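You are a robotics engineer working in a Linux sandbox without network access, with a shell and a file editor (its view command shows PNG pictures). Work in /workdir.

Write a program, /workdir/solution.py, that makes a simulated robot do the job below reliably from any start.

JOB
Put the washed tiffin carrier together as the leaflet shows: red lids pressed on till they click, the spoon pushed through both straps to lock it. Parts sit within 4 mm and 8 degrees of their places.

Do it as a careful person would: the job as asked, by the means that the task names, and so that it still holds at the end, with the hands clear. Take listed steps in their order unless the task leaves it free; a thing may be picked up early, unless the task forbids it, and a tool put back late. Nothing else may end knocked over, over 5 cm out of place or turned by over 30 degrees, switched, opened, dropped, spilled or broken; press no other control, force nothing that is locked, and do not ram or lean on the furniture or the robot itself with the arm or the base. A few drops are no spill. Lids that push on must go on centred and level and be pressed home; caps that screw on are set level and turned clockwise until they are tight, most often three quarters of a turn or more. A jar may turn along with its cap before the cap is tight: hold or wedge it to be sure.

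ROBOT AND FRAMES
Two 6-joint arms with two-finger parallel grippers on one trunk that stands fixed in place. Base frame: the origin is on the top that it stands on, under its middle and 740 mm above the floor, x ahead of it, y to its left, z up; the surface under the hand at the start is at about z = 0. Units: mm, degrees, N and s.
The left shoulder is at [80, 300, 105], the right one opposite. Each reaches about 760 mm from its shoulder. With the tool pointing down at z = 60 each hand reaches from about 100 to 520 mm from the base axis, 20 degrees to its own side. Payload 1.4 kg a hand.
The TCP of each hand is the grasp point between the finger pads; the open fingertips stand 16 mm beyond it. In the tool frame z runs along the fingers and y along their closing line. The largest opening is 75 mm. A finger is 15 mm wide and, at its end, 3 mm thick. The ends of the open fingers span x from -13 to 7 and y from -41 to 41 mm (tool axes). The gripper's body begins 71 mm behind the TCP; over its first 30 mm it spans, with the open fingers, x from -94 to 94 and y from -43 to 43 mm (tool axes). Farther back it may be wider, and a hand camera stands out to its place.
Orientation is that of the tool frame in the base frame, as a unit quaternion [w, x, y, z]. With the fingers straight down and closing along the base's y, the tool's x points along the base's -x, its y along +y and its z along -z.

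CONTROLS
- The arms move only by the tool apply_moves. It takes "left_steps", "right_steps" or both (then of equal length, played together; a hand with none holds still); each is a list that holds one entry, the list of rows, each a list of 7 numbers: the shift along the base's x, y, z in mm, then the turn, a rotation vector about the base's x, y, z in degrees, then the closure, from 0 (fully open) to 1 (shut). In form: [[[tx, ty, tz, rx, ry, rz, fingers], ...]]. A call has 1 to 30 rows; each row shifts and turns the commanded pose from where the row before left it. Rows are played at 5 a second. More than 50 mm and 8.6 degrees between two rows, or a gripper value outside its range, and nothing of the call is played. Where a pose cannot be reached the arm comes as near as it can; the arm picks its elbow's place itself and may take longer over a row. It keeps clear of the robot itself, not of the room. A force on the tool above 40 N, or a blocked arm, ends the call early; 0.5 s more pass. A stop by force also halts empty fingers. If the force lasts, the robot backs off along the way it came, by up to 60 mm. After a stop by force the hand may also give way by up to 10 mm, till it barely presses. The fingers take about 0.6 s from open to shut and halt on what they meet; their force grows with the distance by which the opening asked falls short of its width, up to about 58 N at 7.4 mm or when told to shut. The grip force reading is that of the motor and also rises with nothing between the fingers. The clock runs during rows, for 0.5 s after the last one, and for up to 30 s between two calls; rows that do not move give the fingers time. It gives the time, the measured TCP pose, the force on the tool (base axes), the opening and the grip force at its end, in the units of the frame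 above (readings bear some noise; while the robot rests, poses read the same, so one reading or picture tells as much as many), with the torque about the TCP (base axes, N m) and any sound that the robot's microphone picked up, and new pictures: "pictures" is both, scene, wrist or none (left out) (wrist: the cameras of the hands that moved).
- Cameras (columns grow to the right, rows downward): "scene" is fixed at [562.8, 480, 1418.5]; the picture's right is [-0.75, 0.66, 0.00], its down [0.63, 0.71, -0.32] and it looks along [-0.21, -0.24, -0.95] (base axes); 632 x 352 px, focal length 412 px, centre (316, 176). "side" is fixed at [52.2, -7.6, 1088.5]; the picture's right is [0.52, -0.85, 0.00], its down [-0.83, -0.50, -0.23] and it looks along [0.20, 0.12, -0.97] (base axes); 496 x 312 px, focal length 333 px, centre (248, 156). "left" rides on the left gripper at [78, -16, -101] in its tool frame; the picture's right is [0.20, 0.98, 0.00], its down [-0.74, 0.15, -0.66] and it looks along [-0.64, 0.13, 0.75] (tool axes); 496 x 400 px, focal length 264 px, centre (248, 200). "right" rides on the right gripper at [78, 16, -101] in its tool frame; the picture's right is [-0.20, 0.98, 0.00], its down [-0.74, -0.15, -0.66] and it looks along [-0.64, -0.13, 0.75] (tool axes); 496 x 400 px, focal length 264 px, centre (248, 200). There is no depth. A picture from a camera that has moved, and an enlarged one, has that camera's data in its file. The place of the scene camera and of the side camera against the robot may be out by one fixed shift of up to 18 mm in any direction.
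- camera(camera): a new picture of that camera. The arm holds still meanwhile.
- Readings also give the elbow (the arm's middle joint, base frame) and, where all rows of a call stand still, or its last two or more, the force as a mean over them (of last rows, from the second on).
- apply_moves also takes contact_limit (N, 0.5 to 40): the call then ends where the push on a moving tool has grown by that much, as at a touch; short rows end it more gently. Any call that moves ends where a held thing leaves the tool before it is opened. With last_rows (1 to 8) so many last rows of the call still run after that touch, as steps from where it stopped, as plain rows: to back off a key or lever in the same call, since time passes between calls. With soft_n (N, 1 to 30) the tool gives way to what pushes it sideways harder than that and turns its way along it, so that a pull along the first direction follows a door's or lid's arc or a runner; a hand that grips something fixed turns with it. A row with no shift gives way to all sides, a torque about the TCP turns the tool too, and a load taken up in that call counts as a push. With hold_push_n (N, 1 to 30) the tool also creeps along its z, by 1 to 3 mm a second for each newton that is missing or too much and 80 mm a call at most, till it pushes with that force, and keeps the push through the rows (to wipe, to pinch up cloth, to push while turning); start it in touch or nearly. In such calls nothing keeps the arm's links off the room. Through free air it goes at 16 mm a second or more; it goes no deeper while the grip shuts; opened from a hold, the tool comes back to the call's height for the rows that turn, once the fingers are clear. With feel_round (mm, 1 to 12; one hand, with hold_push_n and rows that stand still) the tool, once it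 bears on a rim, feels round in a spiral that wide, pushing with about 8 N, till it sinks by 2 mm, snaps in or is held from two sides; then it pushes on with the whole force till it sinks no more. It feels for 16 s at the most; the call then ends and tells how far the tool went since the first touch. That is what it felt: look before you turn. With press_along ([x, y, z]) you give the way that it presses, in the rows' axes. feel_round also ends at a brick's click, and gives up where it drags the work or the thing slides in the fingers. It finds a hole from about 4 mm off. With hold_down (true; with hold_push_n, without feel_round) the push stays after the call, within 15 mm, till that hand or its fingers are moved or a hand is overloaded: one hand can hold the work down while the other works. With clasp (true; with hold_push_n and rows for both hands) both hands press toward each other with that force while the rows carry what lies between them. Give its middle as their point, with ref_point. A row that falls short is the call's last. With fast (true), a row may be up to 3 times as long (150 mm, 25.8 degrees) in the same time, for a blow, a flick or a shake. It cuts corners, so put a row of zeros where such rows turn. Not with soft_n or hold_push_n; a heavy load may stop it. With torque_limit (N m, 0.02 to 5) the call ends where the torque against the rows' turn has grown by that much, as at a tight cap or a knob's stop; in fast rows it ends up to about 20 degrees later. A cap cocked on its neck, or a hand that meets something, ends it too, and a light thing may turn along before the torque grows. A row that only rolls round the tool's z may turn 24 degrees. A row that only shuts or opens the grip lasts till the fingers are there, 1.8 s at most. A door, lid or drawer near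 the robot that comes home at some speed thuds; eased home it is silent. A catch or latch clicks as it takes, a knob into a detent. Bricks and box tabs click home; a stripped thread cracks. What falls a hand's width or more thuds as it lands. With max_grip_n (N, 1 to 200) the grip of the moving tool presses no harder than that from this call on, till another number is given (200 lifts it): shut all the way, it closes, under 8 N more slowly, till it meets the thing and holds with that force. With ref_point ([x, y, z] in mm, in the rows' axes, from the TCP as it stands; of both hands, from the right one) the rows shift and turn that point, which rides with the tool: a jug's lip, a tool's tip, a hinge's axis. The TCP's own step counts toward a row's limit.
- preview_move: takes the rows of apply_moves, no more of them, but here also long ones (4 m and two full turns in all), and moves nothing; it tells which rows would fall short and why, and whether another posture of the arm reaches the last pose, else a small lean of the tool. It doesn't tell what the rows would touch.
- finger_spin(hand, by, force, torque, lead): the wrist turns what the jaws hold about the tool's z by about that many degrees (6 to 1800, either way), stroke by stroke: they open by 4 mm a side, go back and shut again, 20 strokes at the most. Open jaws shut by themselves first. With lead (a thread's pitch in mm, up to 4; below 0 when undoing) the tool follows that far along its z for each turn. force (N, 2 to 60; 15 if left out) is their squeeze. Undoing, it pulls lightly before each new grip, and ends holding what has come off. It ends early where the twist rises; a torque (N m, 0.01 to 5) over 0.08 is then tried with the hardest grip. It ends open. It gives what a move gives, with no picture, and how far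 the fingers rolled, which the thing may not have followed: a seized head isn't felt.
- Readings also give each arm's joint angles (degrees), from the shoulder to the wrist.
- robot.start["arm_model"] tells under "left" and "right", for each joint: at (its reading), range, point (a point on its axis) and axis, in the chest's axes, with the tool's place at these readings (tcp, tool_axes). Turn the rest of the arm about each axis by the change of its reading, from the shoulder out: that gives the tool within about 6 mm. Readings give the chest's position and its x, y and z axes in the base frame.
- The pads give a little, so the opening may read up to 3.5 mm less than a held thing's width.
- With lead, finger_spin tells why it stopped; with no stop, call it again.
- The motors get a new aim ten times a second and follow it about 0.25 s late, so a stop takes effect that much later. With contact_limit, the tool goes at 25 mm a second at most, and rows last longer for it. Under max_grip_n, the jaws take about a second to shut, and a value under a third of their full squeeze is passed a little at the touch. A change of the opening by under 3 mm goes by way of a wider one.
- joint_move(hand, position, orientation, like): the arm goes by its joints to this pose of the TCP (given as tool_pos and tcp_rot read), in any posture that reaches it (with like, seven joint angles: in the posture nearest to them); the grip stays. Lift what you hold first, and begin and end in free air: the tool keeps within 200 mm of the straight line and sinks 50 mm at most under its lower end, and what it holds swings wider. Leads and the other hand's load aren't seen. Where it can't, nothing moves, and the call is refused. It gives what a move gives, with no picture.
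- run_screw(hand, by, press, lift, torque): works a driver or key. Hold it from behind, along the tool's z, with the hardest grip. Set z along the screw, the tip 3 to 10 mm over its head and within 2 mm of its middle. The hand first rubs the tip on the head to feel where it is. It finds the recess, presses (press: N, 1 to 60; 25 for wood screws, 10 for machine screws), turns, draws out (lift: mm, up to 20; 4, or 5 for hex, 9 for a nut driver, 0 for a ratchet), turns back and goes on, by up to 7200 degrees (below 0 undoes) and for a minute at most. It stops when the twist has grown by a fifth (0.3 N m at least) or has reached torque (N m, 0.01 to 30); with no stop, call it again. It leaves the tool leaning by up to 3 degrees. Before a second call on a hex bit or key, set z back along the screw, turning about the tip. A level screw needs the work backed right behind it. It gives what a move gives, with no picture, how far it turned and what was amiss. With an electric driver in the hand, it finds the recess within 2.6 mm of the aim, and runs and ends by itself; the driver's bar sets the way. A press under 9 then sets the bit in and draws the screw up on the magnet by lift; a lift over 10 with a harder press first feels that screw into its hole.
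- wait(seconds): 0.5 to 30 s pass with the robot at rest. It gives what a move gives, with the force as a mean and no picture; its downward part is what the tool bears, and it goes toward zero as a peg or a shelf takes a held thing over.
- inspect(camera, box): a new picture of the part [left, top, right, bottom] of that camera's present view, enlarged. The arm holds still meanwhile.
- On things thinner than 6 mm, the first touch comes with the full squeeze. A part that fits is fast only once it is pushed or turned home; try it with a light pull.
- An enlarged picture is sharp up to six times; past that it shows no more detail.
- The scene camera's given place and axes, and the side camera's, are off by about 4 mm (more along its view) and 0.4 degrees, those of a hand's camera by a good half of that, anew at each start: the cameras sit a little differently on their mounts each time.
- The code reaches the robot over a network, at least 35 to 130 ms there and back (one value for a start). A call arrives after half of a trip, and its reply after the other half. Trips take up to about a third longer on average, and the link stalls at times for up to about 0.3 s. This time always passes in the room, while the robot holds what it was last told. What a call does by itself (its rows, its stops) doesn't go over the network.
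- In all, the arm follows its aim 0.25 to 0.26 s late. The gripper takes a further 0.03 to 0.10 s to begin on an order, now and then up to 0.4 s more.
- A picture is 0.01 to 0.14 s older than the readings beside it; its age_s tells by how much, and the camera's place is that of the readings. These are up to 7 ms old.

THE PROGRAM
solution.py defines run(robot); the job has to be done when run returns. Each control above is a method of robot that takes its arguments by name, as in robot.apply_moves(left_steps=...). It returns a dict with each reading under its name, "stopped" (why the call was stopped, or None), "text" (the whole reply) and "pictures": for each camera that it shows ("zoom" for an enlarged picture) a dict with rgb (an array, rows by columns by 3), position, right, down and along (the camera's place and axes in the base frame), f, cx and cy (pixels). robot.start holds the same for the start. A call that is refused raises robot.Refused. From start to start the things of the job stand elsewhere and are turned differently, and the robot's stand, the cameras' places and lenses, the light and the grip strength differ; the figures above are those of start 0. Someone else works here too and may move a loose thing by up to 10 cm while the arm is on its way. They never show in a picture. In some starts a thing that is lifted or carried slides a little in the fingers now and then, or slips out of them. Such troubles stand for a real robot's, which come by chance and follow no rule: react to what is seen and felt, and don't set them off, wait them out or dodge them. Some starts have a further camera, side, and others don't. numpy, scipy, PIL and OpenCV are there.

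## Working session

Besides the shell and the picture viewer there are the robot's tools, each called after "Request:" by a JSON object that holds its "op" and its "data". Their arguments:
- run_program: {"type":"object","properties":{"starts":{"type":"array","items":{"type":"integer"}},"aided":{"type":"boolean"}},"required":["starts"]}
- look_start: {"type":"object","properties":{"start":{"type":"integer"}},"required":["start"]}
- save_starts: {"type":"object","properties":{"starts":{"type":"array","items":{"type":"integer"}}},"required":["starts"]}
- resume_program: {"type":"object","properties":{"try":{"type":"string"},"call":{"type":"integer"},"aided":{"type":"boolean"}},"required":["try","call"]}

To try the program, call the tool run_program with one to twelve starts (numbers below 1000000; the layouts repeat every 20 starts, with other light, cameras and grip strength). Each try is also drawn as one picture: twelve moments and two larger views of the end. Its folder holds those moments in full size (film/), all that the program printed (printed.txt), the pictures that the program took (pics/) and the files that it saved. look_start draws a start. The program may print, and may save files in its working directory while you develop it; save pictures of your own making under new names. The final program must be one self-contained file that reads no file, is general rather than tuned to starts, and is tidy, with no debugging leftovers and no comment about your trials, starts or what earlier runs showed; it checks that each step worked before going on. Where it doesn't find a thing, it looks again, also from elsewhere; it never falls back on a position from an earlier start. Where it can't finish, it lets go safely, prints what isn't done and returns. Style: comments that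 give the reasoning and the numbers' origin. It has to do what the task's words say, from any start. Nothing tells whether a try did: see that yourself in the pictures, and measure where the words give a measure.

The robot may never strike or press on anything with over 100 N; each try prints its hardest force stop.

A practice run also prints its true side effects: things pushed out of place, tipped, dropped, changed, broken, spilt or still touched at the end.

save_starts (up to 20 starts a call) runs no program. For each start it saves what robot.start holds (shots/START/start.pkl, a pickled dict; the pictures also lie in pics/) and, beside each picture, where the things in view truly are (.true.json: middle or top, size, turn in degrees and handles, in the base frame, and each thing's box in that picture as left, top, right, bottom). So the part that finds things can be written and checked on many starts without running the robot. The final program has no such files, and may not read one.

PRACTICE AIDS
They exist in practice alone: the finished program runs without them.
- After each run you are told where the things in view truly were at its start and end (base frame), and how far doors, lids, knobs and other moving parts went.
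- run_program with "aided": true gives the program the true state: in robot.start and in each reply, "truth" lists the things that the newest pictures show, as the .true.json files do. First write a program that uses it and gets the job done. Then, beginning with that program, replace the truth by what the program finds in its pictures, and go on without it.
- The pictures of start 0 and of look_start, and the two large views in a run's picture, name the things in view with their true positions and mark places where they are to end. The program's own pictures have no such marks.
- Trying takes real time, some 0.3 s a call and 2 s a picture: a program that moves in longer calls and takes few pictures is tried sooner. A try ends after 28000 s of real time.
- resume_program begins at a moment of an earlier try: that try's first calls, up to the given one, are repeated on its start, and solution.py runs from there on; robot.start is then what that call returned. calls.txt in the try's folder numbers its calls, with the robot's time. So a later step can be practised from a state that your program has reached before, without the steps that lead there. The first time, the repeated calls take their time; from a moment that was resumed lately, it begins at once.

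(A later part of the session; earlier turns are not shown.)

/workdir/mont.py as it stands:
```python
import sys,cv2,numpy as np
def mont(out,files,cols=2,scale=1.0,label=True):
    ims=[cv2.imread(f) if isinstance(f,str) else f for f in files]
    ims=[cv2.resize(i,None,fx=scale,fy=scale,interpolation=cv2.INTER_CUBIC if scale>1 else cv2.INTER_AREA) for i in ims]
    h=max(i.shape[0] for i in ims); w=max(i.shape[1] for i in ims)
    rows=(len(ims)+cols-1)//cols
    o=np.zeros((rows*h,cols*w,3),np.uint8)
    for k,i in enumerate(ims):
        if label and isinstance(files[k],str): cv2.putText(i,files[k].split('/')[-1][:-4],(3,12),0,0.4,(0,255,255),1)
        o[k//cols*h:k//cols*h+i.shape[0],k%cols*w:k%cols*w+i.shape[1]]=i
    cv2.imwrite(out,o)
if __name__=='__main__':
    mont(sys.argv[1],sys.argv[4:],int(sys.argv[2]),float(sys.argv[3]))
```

```bash
cd /workdir && ls -la . src tmp | head -80
```

```text
.:
total 92
drwxr-xr-x  8 agent agent 4096 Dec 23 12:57 .
drwxr-xr-x 22 root  root  4096 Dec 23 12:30 ..
-rw-r--r--  1 agent agent 1591 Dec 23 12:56 an.py
-rw-r--r--  1 agent agent 1067 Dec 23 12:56 cal1.py
-rw-r--r--  1 agent agent 1788 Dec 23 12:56 cal2.py
-rw-r--r--  1 agent agent 1803 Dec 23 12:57 cal3.py
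-rw-r--r--  1 agent agent 1696 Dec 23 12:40 e1.py
-rw-r--r--  1 agent agent 1837 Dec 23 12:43 e2.py
-rw-r--r--  1 agent agent 1929 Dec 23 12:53 e3.py
-rw-r--r--  1 agent agent 2435 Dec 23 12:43 explib.py
-rw-r--r--  1 agent agent 2020 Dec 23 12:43 k0.py
-rw-r--r--  1 agent agent 2053 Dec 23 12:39 kin.py
-rw-r--r--  1 agent agent  748 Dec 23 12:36 mont.py
drwxr-xr-x  2 agent agent 4096 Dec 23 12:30 pics
drwxr-xr-x  9 agent agent 4096 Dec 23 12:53 runs
drwxr-xr-x 22 agent agent 4096 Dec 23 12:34 shots
-rw-r--r--  1 agent agent 6384 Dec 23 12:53 solution.py
drwxr-xr-x  2 agent agent 4096 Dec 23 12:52 src
drwxr-xr-x  3 agent agent 4096 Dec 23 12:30 start0
drwxr-xr-x  2 agent agent 4096 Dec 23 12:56 tmp
-rw-r--r--  1 agent agent 1141 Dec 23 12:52 vt.py

src:
total 36
drwxr-xr-x 2 agent agent  4096 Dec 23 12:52 .
drwxr-xr-x 8 agent agent  4096 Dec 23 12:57 ..
-rw-r--r-- 1 agent agent  5888 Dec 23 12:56 a_geometry.py
-rw-r--r-- 1 agent agent  5922 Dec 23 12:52 b_shapes0.py
-rw-r--r-- 1 agent agent 10823 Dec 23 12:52 c_vision.py

tmp:
total 21648
drwxr-xr-x 2 agent agent    4096 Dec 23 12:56 .
drwxr-xr-x 8 agent agent    4096 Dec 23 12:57 ..
-rw-r--r-- 1 agent agent 2393261 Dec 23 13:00 a.png
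-rw-r--r-- 1 agent agent 1841390 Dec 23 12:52 b.png
-rw-r--r-- 1 agent agent 1662560 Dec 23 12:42 c.png
-rw-r--r-- 1 agent agent  259283 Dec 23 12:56 cal.pkl
-rw-r--r-- 1 agent agent 2225224 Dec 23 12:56 cal0.png
-rw-r--r-- 1 agent agent 2476937 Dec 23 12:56 cal1.png
-rw-r--r-- 1 agent agent 2091549 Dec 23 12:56 cal13.png
-rw-r--r-- 1 agent agent 2260932 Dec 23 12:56 cal6.png
-rw-r--r-- 1 agent agent 2085869 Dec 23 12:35 sc0.png
-rw-r--r-- 1 agent agent 2038747 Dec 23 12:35 sc12.png
-rw-r--r-- 1 agent agent  715603 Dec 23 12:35 sc18.png
-rw-r--r-- 1 agent agent 2085397 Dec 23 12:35 sc6.png
```

```bash
cd /workdir && cat src/a_geometry.py src/b_shapes0.py
```

```text
import itertools

import cv2
import numpy as np
from scipy.spatial import ConvexHull
from scipy.spatial.transform import Rotation

# ======================================================================================
# Poses (4 x 4 matrices) and the arms' kinematics
# ======================================================================================


def rotation(vector):
    return Rotation.from_rotvec(np.radians(vector)).as_matrix()


def rotation_vector(matrix):
    return np.degrees(Rotation.from_matrix(matrix[..., :3, :3]).as_rotvec())


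def pose(place=(0, 0, 0), turn=(0, 0, 0)):
    """A pose from a place and a rotation vector (or a rotation matrix)."""
    result = np.eye(4)
    result[:3, :3] = turn if np.ndim(turn) == 2 else rotation(turn)
    result[:3, 3] = place
    return result


def upright(x, y, z, yaw=0.0):
    return pose((x, y, z), (0, 0, yaw))


def shifted(frame, shift):
    """The pose moved along the axes of the frame that it is given in."""
    result = frame.copy()
    result[..., :3, 3] += shift
    return result


def nudged(frame, step):
    """The pose after a small step (shift, rotation vector) in its own axes."""
    return frame @ pose(step[:3], step[3:])


def step_between(a, b):
    """The step that nudges pose a into pose b."""
    relative = inverse(a) @ b
    return np.concatenate([relative[:3, 3], rotation_vector(relative)])


def inverse(frame):
    return np.linalg.inv(frame)


def carry(frame, points):
    """Points given in the axes of a pose (or of a stack of poses), in the outer axes."""
    points = np.asarray(points, float)
    if frame.ndim == 2:
        return points @ frame[:3, :3].T + frame[:3, 3]
    return points @ np.swapaxes(frame[..., :3, :3], -1, -2) + frame[..., None, :3, 3]


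def yaw_of(frame):
    return np.degrees(np.arctan2(frame[1, 0], frame[0, 0]))


def lean_of(frame):
    return np.degrees(np.arccos(np.clip(frame[2, 2], -1, 1)))


def wrapped(angle, period=360.0):
    return (angle + period / 2) % period - period / 2


def unit(vectors):
    vectors = np.asarray(vectors, float)
    return vectors / (np.linalg.norm(vectors, axis=-1, keepdims=True) + 1e-12)


def norm(vectors):
    return np.linalg.norm(vectors, axis=-1)


SIDE = {"left": 1, "right": -1}
# The arm's measures, read off robot.start["arm_model"] (mm and degrees).
SHOULDER_OFFSET, UPPER_ARM, FOREARM, WRIST_LINK = 20.0, 264.0, 252.2, 74.0
ELBOW_STRAIGHT = 13.76  # the elbow's reading when upper arm and forearm are in line
TCP_FROM_WRIST = np.array([44.1, 0.0, 166.3])  # in the tool's axes, from where joints 5 and 6 cross
JOINT_LOW = np.array([-148, -88, ELBOW_STRAIGHT + 8, -88, 2, -118.0])
JOINT_HIGH = np.array([173, 118, 175, 88, 178, 118.0])
UP = np.array([0.0, 0.0, 1.0])


def arm_foot(side):
    """The point of joint 1's axis at the shoulder's height."""
    return np.array([60.0, 300.0 * side, 105.0])


def arm_points(side, joints):
    """Shoulder, elbow, joint 4, wrist centre and the tool's pose for joint angles (or a stack)."""
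    q = np.radians(np.moveaxis(np.asarray(joints, float), -1, 0))[..., None]
    out = np.cos(q[0]) * [1, 0, 0] + np.sin(-side * q[0]) * [0, 1, 0]
    across = np.cross(UP, out)

    def pitched(angle):
        return np.sin(angle) * out + np.cos(angle) * UP

    link, swing, roll = pitched(q[1] + q[2] + q[3]), side * (q[4] - np.pi / 2), -side * q[5]
    shoulder = arm_foot(side) + SHOULDER_OFFSET * out
    elbow = shoulder + UPPER_ARM * pitched(q[1])
    knuckle = elbow + FOREARM * pitched(q[1] + q[2] - np.radians(ELBOW_STRAIGHT))
    wrist = knuckle + WRIST_LINK * link
    z = np.cos(swing) * link + np.sin(swing) * across
    unrolled = np.cross(across, link)
    x = np.cos(roll) * unrolled + np.sin(roll) * np.cross(z, unrolled)
    tool = np.zeros(z.shape[:-1] + (4, 4))
    tool[..., :3, :3] = np.stack([x, np.cross(z, x), z], axis=-1)
    tool[..., :3, 3] = wrist + tool[..., :3, :3] @ TCP_FROM_WRIST
    tool[..., 3, 3] = 1
    return shoulder, elbow, knuckle, wrist, tool


def tool_pose(side, joints):
    return arm_points(side, joints)[4]


def joints_for(side, tool):
    """The elbow-up joint angles for a tool pose (or a stack); NaN where it is too far."""
    wrist = tool[..., :3, 3] - tool[..., :3, :3] @ TCP_FROM_WRIST - arm_foot(side)
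    out = unit(wrist * [1, 1, 0])
    across = np.cross(UP, out)
    x, z = tool[..., :3, 0], tool[..., :3, 2]
    swing = np.arcsin(np.clip((z * across).sum(-1), -1, 1))
    pitch = np.arctan2((z * out).sum(-1), z[..., 2]) % (2 * np.pi)
    reach = (wrist * out).sum(-1) - SHOULDER_OFFSET - WRIST_LINK * np.sin(pitch)
    rise = wrist[..., 2] - WRIST_LINK * np.cos(pitch)
    cosine = (reach ** 2 + rise ** 2 - UPPER_ARM ** 2 - FOREARM ** 2) / (2 * UPPER_ARM * FOREARM)
    bend = np.where(np.abs(cosine) <= 1, np.arccos(np.clip(cosine, -1, 1)), np.nan)
    q2 = np.arctan2(reach, rise) - np.arctan2(FOREARM * np.sin(bend), UPPER_ARM + FOREARM * np.cos(bend))
    q3 = bend + np.radians(ELBOW_STRAIGHT)
    unrolled = np.cross(across, np.sin(pitch)[..., None] * out + np.cos(pitch)[..., None] * UP)
    roll = np.arctan2((x * np.cross(z, unrolled)).sum(-1), (x * unrolled).sum(-1))
    heading = np.arctan2(out[..., 1], out[..., 0])
    return np.degrees(np.stack([-side * heading, q2, q3, pitch - q2 - q3, np.pi / 2 + side * swing, -side * roll], -1))


def joint_room(joints):
    """Degrees left to the nearest joint limit; below zero where a pose is out of reach."""
    return np.nan_to_num(np.minimum(joints - JOINT_LOW, JOINT_HIGH - joints).min(axis=-1), nan=-99)


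def hand_turn(heading, tilt):
    """The tool's pose at the origin with a level closing line.

    `heading` is the compass direction from the camera to the fingers; a positive `tilt` points the
    fingers that way, which lowers the camera.
    """
    return pose(turn=rotation((0, 0, heading)) @ rotation((0, 180 - tilt, 0)))

# ======================================================================================
# Shapes: the edges that a part shows, and the solids that hide things behind them
# ======================================================================================


class Tube:
    """A thin upright wall, closed below if it has a floor and above if it has a roof."""

    def __init__(self, radius, low, high, floor=False, roof=False, at=(0, 0)):
        self.radius, self.low, self.high, self.at = radius, low, high, np.array([*at, 0.0])
        self.levels = [level for level, closed in ((low, floor), (high, roof)) if closed]

    def hides(self, points, eye):
        start = points - self.at
        ray = unit(eye - points)
        a = (ray[:, :2] ** 2).sum(1) + 1e-9
        b = (start[:, :2] * ray[:, :2]).sum(1)
        square = b * b - a * ((start[:, :2] ** 2).sum(1) - self.radius ** 2)
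        hidden = np.zeros(len(points), bool)
        length = norm(eye - points)
        for sign in (-1, 1):
            reach = (-b + sign * np.sqrt(np.maximum(square, 0))) / a
            level = start[:, 2] + reach * ray[:, 2]
            hidden |= (square > 0) & (reach > 0.3) & (reach < length) & (level > self.low) & (level < self.high)
        for level in self.levels:
            reach = (level - start[:, 2]) / np.where(np.abs(ray[:, 2]) < 1e-6, 1e-6, ray[:, 2])
            spot = start[:, :2] + reach[:, None] * ray[:, :2]
            hidden |= (reach > 0.3) & (reach < length) & (norm(spot) < self.radius)
        return hidden


class Hull:
    """The convex solid round some corner points, grown by a margin."""

    def __init__(self, corners, margin=0.0):
        planes = np.unique(ConvexHull(corners).equations.round(6), axis=0)
        self.normals, self.offsets = planes[:, :3], planes[:, 3] - margin

    def hides(self, points, eye):
        near = points @ self.normals.T + self.offsets
        far = eye @ self.normals.T + self.offsets
        share = near / np.where(np.abs(near - far) < 1e-9, 1e-9, near - far)
        enter = np.where(near > far, share, -np.inf).max(axis=1)
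        leave = np.where(near <= far, share, np.inf).min(axis=1)
        return np.maximum(enter, 0) < np.minimum(leave, 1)


def corners(xs, ys, zs):
    return np.array(list(itertools.product(xs, ys, zs)), float)


class Shape:
    """Edge points with their tangents and labels, and the solids of a part, in its own axes."""

    def __init__(self):
        self.points, self.tangents = np.zeros((0, 3)), np.zeros((0, 3))
        self.labels = np.zeros(0, "U8")
        self.solids, self.flanks = [], []

    def _add(self, points, tangents, label):
        self.points = np.vstack([self.points, points])
        self.tangents = np.vstack([self.tangents, tangents])
        self.labels = np.append(self.labels, [label] * len(points))
        return self

    def circle(self, radius, z, label, at=(0, 0), spacing=3.0):
        angle = np.linspace(0, 2 * np.pi, int(2 * np.pi * radius / spacing), endpoint=False)
        ring = np.stack([np.cos(angle), np.sin(angle), 0 * angle], axis=1)
        return self._add(ring * radius + [*at, z], np.cross([0, 0, 1], ring), label)

    def line(self, *ends, label, spacing=3.0):
        for a, b in zip(np.array(ends, float), np.array(ends[1:], float)):
            count = max(1, round(norm(b - a) / spacing))
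            share = (np.arange(count)[:, None] + 0.5) / count
            self._add(a + share * (b - a), np.tile(unit(b - a), (count, 1)), label)
        return self

    def block(self, xs, ys, zs, label, spacing=3.0, shortest=4.0):
        """A box with those of its edges that are long enough to be seen as lines."""
        for a, b in itertools.combinations(corners(xs, ys, zs), 2):
            if (a != b).sum() == 1 and norm(b - a) >= shortest:
                self.line(a, b, label=label, spacing=spacing)
        return self.solid(Hull(corners(xs, ys, zs), -0.15))

    def flank(self, a, b, radius, label, spacing=3.0):
        """The two outlines of a round bar from a to b; where they lie depends on the eye."""
        self.flanks.append((np.array(a, float), np.array(b, float), radius, label, spacing))
        return self

    def solid(self, *solids):
        self.solids += solids
        return self

    def include(self, other, frame=np.eye(4)):
        """Take in the edges and solids of another shape that stands at this pose."""
        self.points = np.vstack([self.points, carry(frame, other.points)])
        self.tangents = np.vstack([self.tangents, other.tangents @ frame[:3, :3].T])
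        self.labels = np.append(self.labels, other.labels)
        self.flanks += [(carry(frame, a), carry(frame, b), *rest) for a, b, *rest in other.flanks]
        return self.solid(Placed(other, frame))

    def hides(self, points, eye):
        hidden = np.zeros(len(points), bool)
        for solid in self.solids:
            hidden[~hidden] = solid.hides(points[~hidden], eye)
        return hidden

    def edges_seen_from(self, eye):
        seen = Shape()._add(self.points, self.tangents, "")
        seen.labels = self.labels
        for a, b, radius, label, spacing in self.flanks:
            axis = unit(b - a)
            toward = (eye - a) - axis * ((eye - a) @ axis)
            share = radius / max(norm(toward), 1.01 * radius)
            for side in (-1, 1):
                out = radius * (share * unit(toward) + side * np.sqrt(1 - share ** 2) * np.cross(axis, unit(toward)))
                seen.line(a + out, b + out, label=label, spacing=spacing)
        keep = ~self.hides(seen.points, eye)
        return seen.points[keep], seen.tangents[keep], seen.labels[keep]


class Placed:
    """A solid that stands at a pose."""

    def __init__(self, solid, frame):
        self.inner, self.back = solid, inverse(frame)

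    def hides(self, points, eye):
        return self.inner.hides(carry(self.back, points), carry(self.back, eye))
```

```bash
cd /workdir && cat src/c_vision.py vt.py an.py explib.py
```

```text
# ======================================================================================
# Pictures, and fitting a part's edges to them
# ======================================================================================


class Picture:
    """One picture with its lens data; `frame` is the camera's pose as the robot reads it."""

    BINS = 12  # edge directions told apart in the coarse search

    def __init__(self, data):
        self.rgb = np.ascontiguousarray(data["rgb"])
        self.height, self.width = self.rgb.shape[:2]
        self.f = float(data["f"])
        self.centre = np.array([data["cx"], data["cy"]]) - 0.5  # pixel middles are at n + 0.5
        axes = np.stack([data["right"], data["down"], data["along"]], axis=1)
        self.frame = pose(data["position"], Rotation.from_matrix(axes).as_matrix())
        self._slopes = None
        self._nearness = {}

    def pixels(self, points):
        """Where points, given in the camera's axes, show."""
        return self.centre + self.f * points[..., :2] / np.maximum(points[..., 2:], 1.0)

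    def inside(self, pixels, border=3):
        return ((pixels >= border) & (pixels < np.array([self.width, self.height]) - border)).all(-1)

    @staticmethod
    def sample(image, pixels):
        flat = pixels.reshape(-1, pixels.shape[-2], 2).astype(np.float32)
        values = cv2.remap(image, flat, None, cv2.INTER_LINEAR, borderMode=cv2.BORDER_REPLICATE)
        return values.reshape(pixels.shape[:-1] + image.shape[2:])

    @property
    def slopes(self):
        """Colour slopes along columns and rows, in units of the picture's own grain."""
        if self._slopes is None:
            # The root evens out the contrast of edges in dark and in bright places.
            smooth = cv2.GaussianBlur(np.sqrt(self.rgb.astype(np.float32) + 8), (0, 0), 0.8)
            dx = cv2.Scharr(smooth, -1, 1, 0) / 32
            dy = cv2.Scharr(smooth, -1, 0, 1) / 32
            grain = np.percentile(norm(dx[::3, ::3]) + norm(dy[::3, ::3]), 35) / 2
            scale = 1 / np.clip(grain, 0.035, 0.08)
            self._slopes = dx * scale, dy * scale
        return self._slopes

    def nearness(self, reach):
        """For each edge direction, a map that is 1 on such edges and fades over `reach` pixels."""
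        if "distance" not in self._nearness:
            dx, dy = self.slopes
            xx, yy, xy = (dx * dx).sum(2), (dy * dy).sum(2), (dx * dy).sum(2)
            angle = 0.5 * np.arctan2(2 * xy, xx - yy)
            strength = np.sqrt(np.hypot(xx - yy, 2 * xy))
            edges = cv2.Canny((strength * np.cos(angle) * 20).astype(np.int16),
                              (strength * np.sin(angle) * 20).astype(np.int16), 45, 90, L2gradient=True) > 0
            maps = []
            for k in range(self.BINS):
                alike = np.abs(wrapped(np.degrees(angle) - 180 * k / self.BINS, 180)) < 16
                maps.append(cv2.distanceTransform((~(edges & alike)).astype(np.uint8), cv2.DIST_L2, 3))
            self._nearness["distance"] = np.minimum(np.stack(maps), 1e3)
        if reach not in self._nearness:
            self._nearness[reach] = 1 / (1 + (self._nearness["distance"] / reach) ** 2)
        return self._nearness[reach]


class Outline:
    """The edge points of a shape that a camera can see, as they fall in a picture."""

    def __init__(self, picture, shape, in_camera, blockers=()):
        eye = inverse(in_camera)[:3, 3]
        points, tangents, labels = shape.edges_seen_from(eye)
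        seen = carry(in_camera, points)
        keep = picture.inside(picture.pixels(seen)) & (seen[:, 2] > 20)
        for solid, solid_in_camera in blockers:
            back = inverse(solid_in_camera)
            keep[keep] = ~solid.hides(carry(back, seen[keep]), back[:3, 3])
        points, seen, self.labels = points[keep], seen[keep], labels[keep]
        self.count = len(points)
        self.pixels = picture.pixels(seen)
        # How a point's pixel moves when the point moves along the shape's own axes.
        lens = np.zeros((self.count, 2, 3))
        lens[:, 0, 0] = lens[:, 1, 1] = 1
        lens[:, :, 2] = -seen[:, :2] / seen[:, 2:]
        lens = (lens * (picture.f / seen[:, 2])[:, None, None]) @ in_camera[:3, :3]
        along = unit(np.einsum("nij,nj->ni", lens, tangents[keep]))
        self.normals = np.stack([-along[:, 1], along[:, 0]], axis=1)
        swing = np.radians(np.cross(np.eye(3)[None], points[:, None]))
        self.motion = np.concatenate([lens, lens @ np.swapaxes(swing, 1, 2)], axis=2)
        self.across = np.einsum("ni,nij->nj", self.normals, self.motion)
        self.points = points

    def bins(self):
        angle = np.degrees(np.arctan2(self.normals[:, 1], self.normals[:, 0]))
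        return np.round(angle * Picture.BINS / 180).astype(int) % Picture.BINS

    def edges_nearby(self, picture, reach):
        """Across each point: the offsets (pixels) of the picture's edges and how clear they are."""
        offsets = np.arange(-reach, reach + 0.25, 0.5)
        spots = self.pixels[:, None] + offsets[None, :, None] * self.normals[:, None]
        nx, ny = self.normals[:, None, :1], self.normals[:, None, 1:]
        along = np.stack([-self.normals[:, 1], self.normals[:, 0]], axis=1)[:, None]
        dx, dy = (sum(picture.sample(slope, spots + k * along) for k in (-1.5, 0, 1.5)) / 3
                  for slope in picture.slopes)
        across, sideways = norm(dx * nx + dy * ny), norm(dy * nx - dx * ny)
        before, here, after = across[:, :-2], across[:, 1:-1], across[:, 2:]
        peak = (here > before) & (here >= after) & (here > 2 * sideways[:, 1:-1]) & (here > 1.6)
        vertex = 0.25 * (before - after) / np.minimum(before - 2 * here + after, -1e-6)
        return offsets[1:-1] + np.clip(vertex, -0.5, 0.5), peak * here ** 2 / (here ** 2 + 16)


class Fit:
    """A shape's pose in a camera's axes, how sure it is, and how much of the outline backs it."""

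    def __init__(self, in_camera, information, matched, labels):
        self.in_camera, self.information = in_camera, information
        self.matched, self.labels = matched, labels
        self.count = len(matched)
        self.support = float(matched.mean()) if self.count else 0.0

    def support_of(self, label):
        chosen = self.labels == label
        return float(self.matched[chosen].mean()) if chosen.sum() >= 4 else 0.0


def search_pose(picture, shape, guess, covariance, blockers=(), keep=4):
    """The few poses within the uncertainty of a guess whose outlines lie best on the edges.

    A swarm of poses is drawn from the uncertainty and scored on blurred edge maps; the best
    breed the next, narrower swarm, which is scored on sharper maps.
    """
    outline = Outline(picture, shape, guess, blockers)
    if outline.count < 12:
        return []
    chosen = np.linspace(0, outline.count - 1, min(outline.count, 140)).astype(int)
    points, bins = outline.points[chosen].astype(np.float32), outline.bins()[chosen]
    values, vectors = np.linalg.eigh(covariance)
    root = vectors * np.sqrt(np.maximum(values, 1e-12))
    effect = outline.across[chosen] @ root  # pixels across the edges for each sigma
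    gains, ways = np.linalg.eigh(effect.T @ effect / len(chosen))
    gains = np.sqrt(np.maximum(gains, 1e-9))
    rng = np.random.default_rng(0)

    def scores(swarm, reach):
        steps = swarm @ root.T
        frames = np.zeros((len(swarm), 4, 4), np.float32)
        frames[:, :3, :3], frames[:, :3, 3], frames[:, 3, 3] = rotation(steps[:, 3:]), steps[:, :3], 1
        pixels = np.rint(picture.pixels(carry(guess @ frames, points))).astype(int)
        near = picture.nearness(reach)[bins, np.clip(pixels[..., 1], 0, picture.height - 1),
                                       np.clip(pixels[..., 0], 0, picture.width - 1)]
        return near.mean(axis=1) - 0.004 * (swarm ** 2).sum(axis=1)

    def best_apart(swarm, score, spacing, count):
        spots, picked = swarm @ ways * gains, []
        score = score.copy()
        while len(picked) < count and np.isfinite(score).any():
            picked.append(int(np.argmax(score)))
            score[norm(spots - spots[picked[-1]]) < spacing] = -np.inf
        return swarm[picked]

    reaches = [r for r in (10, 5, 2.5) if r < gains.max() / 1.5] + [1.2]
    swarm = rng.normal(size=(3000, 6)) * 1.3
    swarm[0] = 0
    for reach in reaches:
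        for share in (1.0, 0.5):
            parents = best_apart(swarm, scores(swarm, reach), share * reach, 16)
            spread = np.minimum(0.6 * share * reach / gains, 0.7)
            swarm = np.repeat(parents, 50, axis=0)
            swarm += (rng.normal(size=swarm.shape) * spread) @ ways.T * (np.arange(len(swarm)) % 50 > 0)[:, None]
    return [nudged(guess, root @ best) for best in best_apart(swarm, scores(swarm, 1.2), 1.5, keep)]


def refine_pose(picture, shape, start, guess, covariance, blockers=()):
    """Least squares on the distances between outline and edges; far or faint edges count less."""
    prior = np.linalg.inv(covariance)
    current, fit = start, None
    for sigma in (2.0, 1.2, 0.8):
        outline = Outline(picture, shape, current, blockers)
        if outline.count < 12:
            return None
        offsets, clarity = outline.edges_nearby(picture, 3 * sigma + 1)
        away, step = step_between(guess, current), np.zeros(6)
        for _ in range(4):
            misfit = offsets - (outline.across @ step)[:, None]
            likely = clarity * np.exp(-0.5 * (misfit / sigma) ** 2)
            likely /= likely.sum(axis=1, keepdims=True) + 0.12
            # Neighbouring points share their errors: some 40 of them are independent, each to 0.5 pixel.
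            weight = min(1.0, 40 / outline.count) / 0.5 ** 2
            information = weight * (outline.across.T * likely.sum(axis=1)) @ outline.across
            pull = weight * outline.across.T @ (likely * offsets).sum(axis=1)
            step = np.linalg.solve(information + prior, pull - prior @ away)
        current = nudged(current, step)
        misfit = offsets - (outline.across @ step)[:, None]
        matched = np.minimum((clarity * np.exp(-0.5 * (misfit / 1.0) ** 2)).max(axis=1) / 0.6, 1)
        fit = Fit(current, information, matched, outline.labels)
    fit.surprise = float(step_between(guess, current) @ prior @ step_between(guess, current))
    fit.score = fit.support - 0.004 * fit.surprise
    return fit


def fit_pose(picture, shape, guess, covariance, blockers=()):
    """The best fit of a shape near a guess of its pose in the camera's axes, or None."""
    starts = search_pose(picture, shape, guess, covariance, blockers)
    fits = [refine_pose(picture, shape, start, guess, covariance, blockers) for start in starts]
    return max((fit for fit in fits if fit), key=lambda fit: fit.score, default=None)
from an import *
import json,time,os
for _f in sorted(glob.glob('/workdir/src/[a-d]_*.py')): exec(compile(open(_f).read(),_f,'exec'))
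def loadpic(path):
    d=json.load(open(path+'.json')); d={k:(np.array(v) if isinstance(v,list) else v) for k,v in d.items()}
    d['rgb']=cv2.imread(path+'.png')[:,:,::-1].copy(); return d
def draw(pic,items,s=2,crop=None,gain=1.0):
    im=cv2.resize(np.clip(pic.rgb[:,:,::-1]*gain,0,255).astype(np.uint8),None,fx=s,fy=s,interpolation=cv2.INTER_CUBIC); allp=[]
    for it in items:
        o=Outline(pic,*it[:3]); col=it[3] if len(it)>3 else (0,0,255)
        for p in o.pixels: cv2.circle(im,tuple((((p+.5)*s-.5)*16).round().astype(int).tolist()),10,col,-1,cv2.LINE_AA,4)
        allp.append(o.pixels)
    if crop is not None:
        a=np.vstack(allp)*s; x0,y0=np.maximum(a.min(0)-crop,0).astype(int); x1,y1=(a.max(0)+crop).astype(int); im=im[y0:y1,x0:x1]
    return im
def cam_in(pic,in_camera):
    T=inverse(in_camera); return dict(rgb=pic.rgb,f=pic.f,cx=pic.centre[0]+.5,cy=pic.centre[1]+.5,position=T[:3,3],right=T[:3,0],down=T[:3,1],along=T[:3,2])
def cov(*s): return np.diag(np.array(s,float)**2)
import pickle,cv2,numpy as np,glob
from k0 import *
from mont import mont
np.set_printoptions(suppress=True,linewidth=200,precision=2)
def rundir(n): return glob.glob(f'/workdir/runs/{n:03d}_*' if isinstance(n,int) else f'/workdir/runs/{n[0]:03d}_start{n[1]}')[0]
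def pics(n):
    P=pickle.load(open(rundir(n)+'/pics.pkl','rb'))
    for p in P: p['rgb']=cv2.imdecode(p['rgb'],1)
    return P
def log(n): return pickle.load(open(rundir(n)+'/log.pkl','rb'))
def proj(c,P):
    d=np.asarray(P)-c['position']; z=d@c['along']
    return np.stack([c['cx']+c['f']*(d@c['right'])/z,c['cy']+c['f']*(d@c['down'])/z],-1)
def rect(c,O,U,V,ur,vr,s=3,grid=10,gain=1.0):
    u=np.arange(ur[0],ur[1],1/s); v=np.arange(vr[0],vr[1],1/s)
    P=np.asarray(O)+u[None,:,None]*np.asarray(U)+v[:,None,None]*np.asarray(V)
    m=(proj(c,P)-0.5).astype(np.float32)
    im=cv2.remap(c['rgb'],m[...,0],m[...,1],cv2.INTER_CUBIC)[:,:,::-1]
    im=np.clip(im*gain,0,255).astype(np.uint8).copy(); g=im.copy()
    for x in range(int(np.ceil(ur[0]/grid))*grid,int(ur[1]),grid):
        X=int(round((x-ur[0])*s)); cv2.line(g,(X,0),(X,9999),(0,255,255) if x else (0,0,255),1)
        if x%(2*grid)==0: cv2.putText(im,str(x),(X+1,10),0,.33,(0,255,255));cv2.putText(g,str(x),(X+1,10),0,.33,(0,255,255))
    for y in range(int(np.ceil(vr[0]/grid))*grid,int(vr[1]),grid):
        Y=int(round((y-vr[0])*s)); cv2.line(g,(0,Y),(9999,Y),(0,255,255) if y else (0,0,255),1)
        if y%(2*grid)==0: cv2.putText(im,str(y),(1,Y-1),0,.33,(0,255,255));cv2.putText(g,str(y),(1,Y-1),0,.33,(0,255,255))
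    return cv2.addWeighted(im,.8,g,.2,0)
import pickle, cv2, time
class Ex:
    def __init__(s,robot):
        s.r=robot; s.last=robot.start; s.log=[]; s.n=0; s.pics=[]; s.tag=''
        s.cmd={h:(np.array(s.last[h+'_tool_pos']),from_quat(s.last[h+'_tcp_rot'])) for h in SIDE}
        s.grip={h:0.0 for h in SIDE}
    def call(s,name,**k):
        r=getattr(s.r,name)(**k); s.n+=1
        if 'left_tool_pos' in r: s.last=r
        s.log.append((s.n,name,k,{a:b for a,b in r.items() if a!='pictures'},{h:s.cmd[h] for h in SIDE}))
        return r
    def pose(s,h): return np.array(s.last[h+'_tool_pos']),from_quat(s.last[h+'_tcp_rot'])
    def go(s,h,p,R=None,grip=None,step=30,still=0,**k):
        p0,R0=s.cmd[h]; p=np.array(p,float); R=R0 if R is None else R
        if grip is not None: s.grip[h]=grip
        w=rotvec(R@R0.T); n=max(1,int(np.ceil(max(np.linalg.norm(p-p0)/step,np.linalg.norm(w)/7))))
        rows=[[*((p-p0)/n).tolist(),*(w/n).tolist(),s.grip[h]]]*n+[[0]*6+[s.grip[h]]]*still
        s.cmd[h]=(p,R)
        while rows:
            r=s.call('apply_moves',**{h+'_steps':[rows[:30]]},**k); rows=rows[30:]
        a,A=s.pose(h); q=ik(h,a,A)
        if r['stopped'] or any('reach' in x for x in r): print(s.n,h,'cmd',p.round(1),'err',(a-p).round(1),rotvec(A@R.T).round(1),'F',r[h+'_contact_force'],'q',r[h+'_joint angles'],'ik',None if q is None else q.round(1)[4:],r['stopped'],[x for x in r if 'reach' in x])
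        return r
    def snap(s,cam,box=None):
        r=s.call('camera',camera=cam) if box is None else s.call('inspect',camera=cam,box=[int(x) for x in box])
        p=list(r['pictures'].values())[0]; s.pics.append(dict(p,cam=cam,n=s.n,tag=s.tag,read={a:b for a,b in s.last.items() if a not in('pictures','text','arm_model')},rgb=cv2.imencode('.png',p['rgb'])[1])); return p
    def zoom_at(s,cam,P,size):
        c=s.r.start['pictures'][cam]
        if cam in SIDE:
            p,R=s.pose(cam); p0,R0=np.array(s.r.start[cam+'_tool_pos']),from_quat(s.r.start[cam+'_tcp_rot'])
            T=R@R0.T; c=dict(c,position=p+T@(c['position']-p0),right=T@c['right'],down=T@c['down'],along=T@c['along'])
        d=np.array(P)-c['position']; z=d@c['along']
        u=c['cx']+c['f']*(d@c['right'])/z; v=c['cy']+c['f']*(d@c['down'])/z; h=c['f']*size/z/2
        H,W=c['rgb'].shape[:2]
        return s.snap(cam,[max(0,u-h),max(0,v-h),min(W,u+h),min(H,v+h)])
    def save(s): pickle.dump(s.log,open('log.pkl','wb')); pickle.dump(s.pics,open('pics.pkl','wb'))
```

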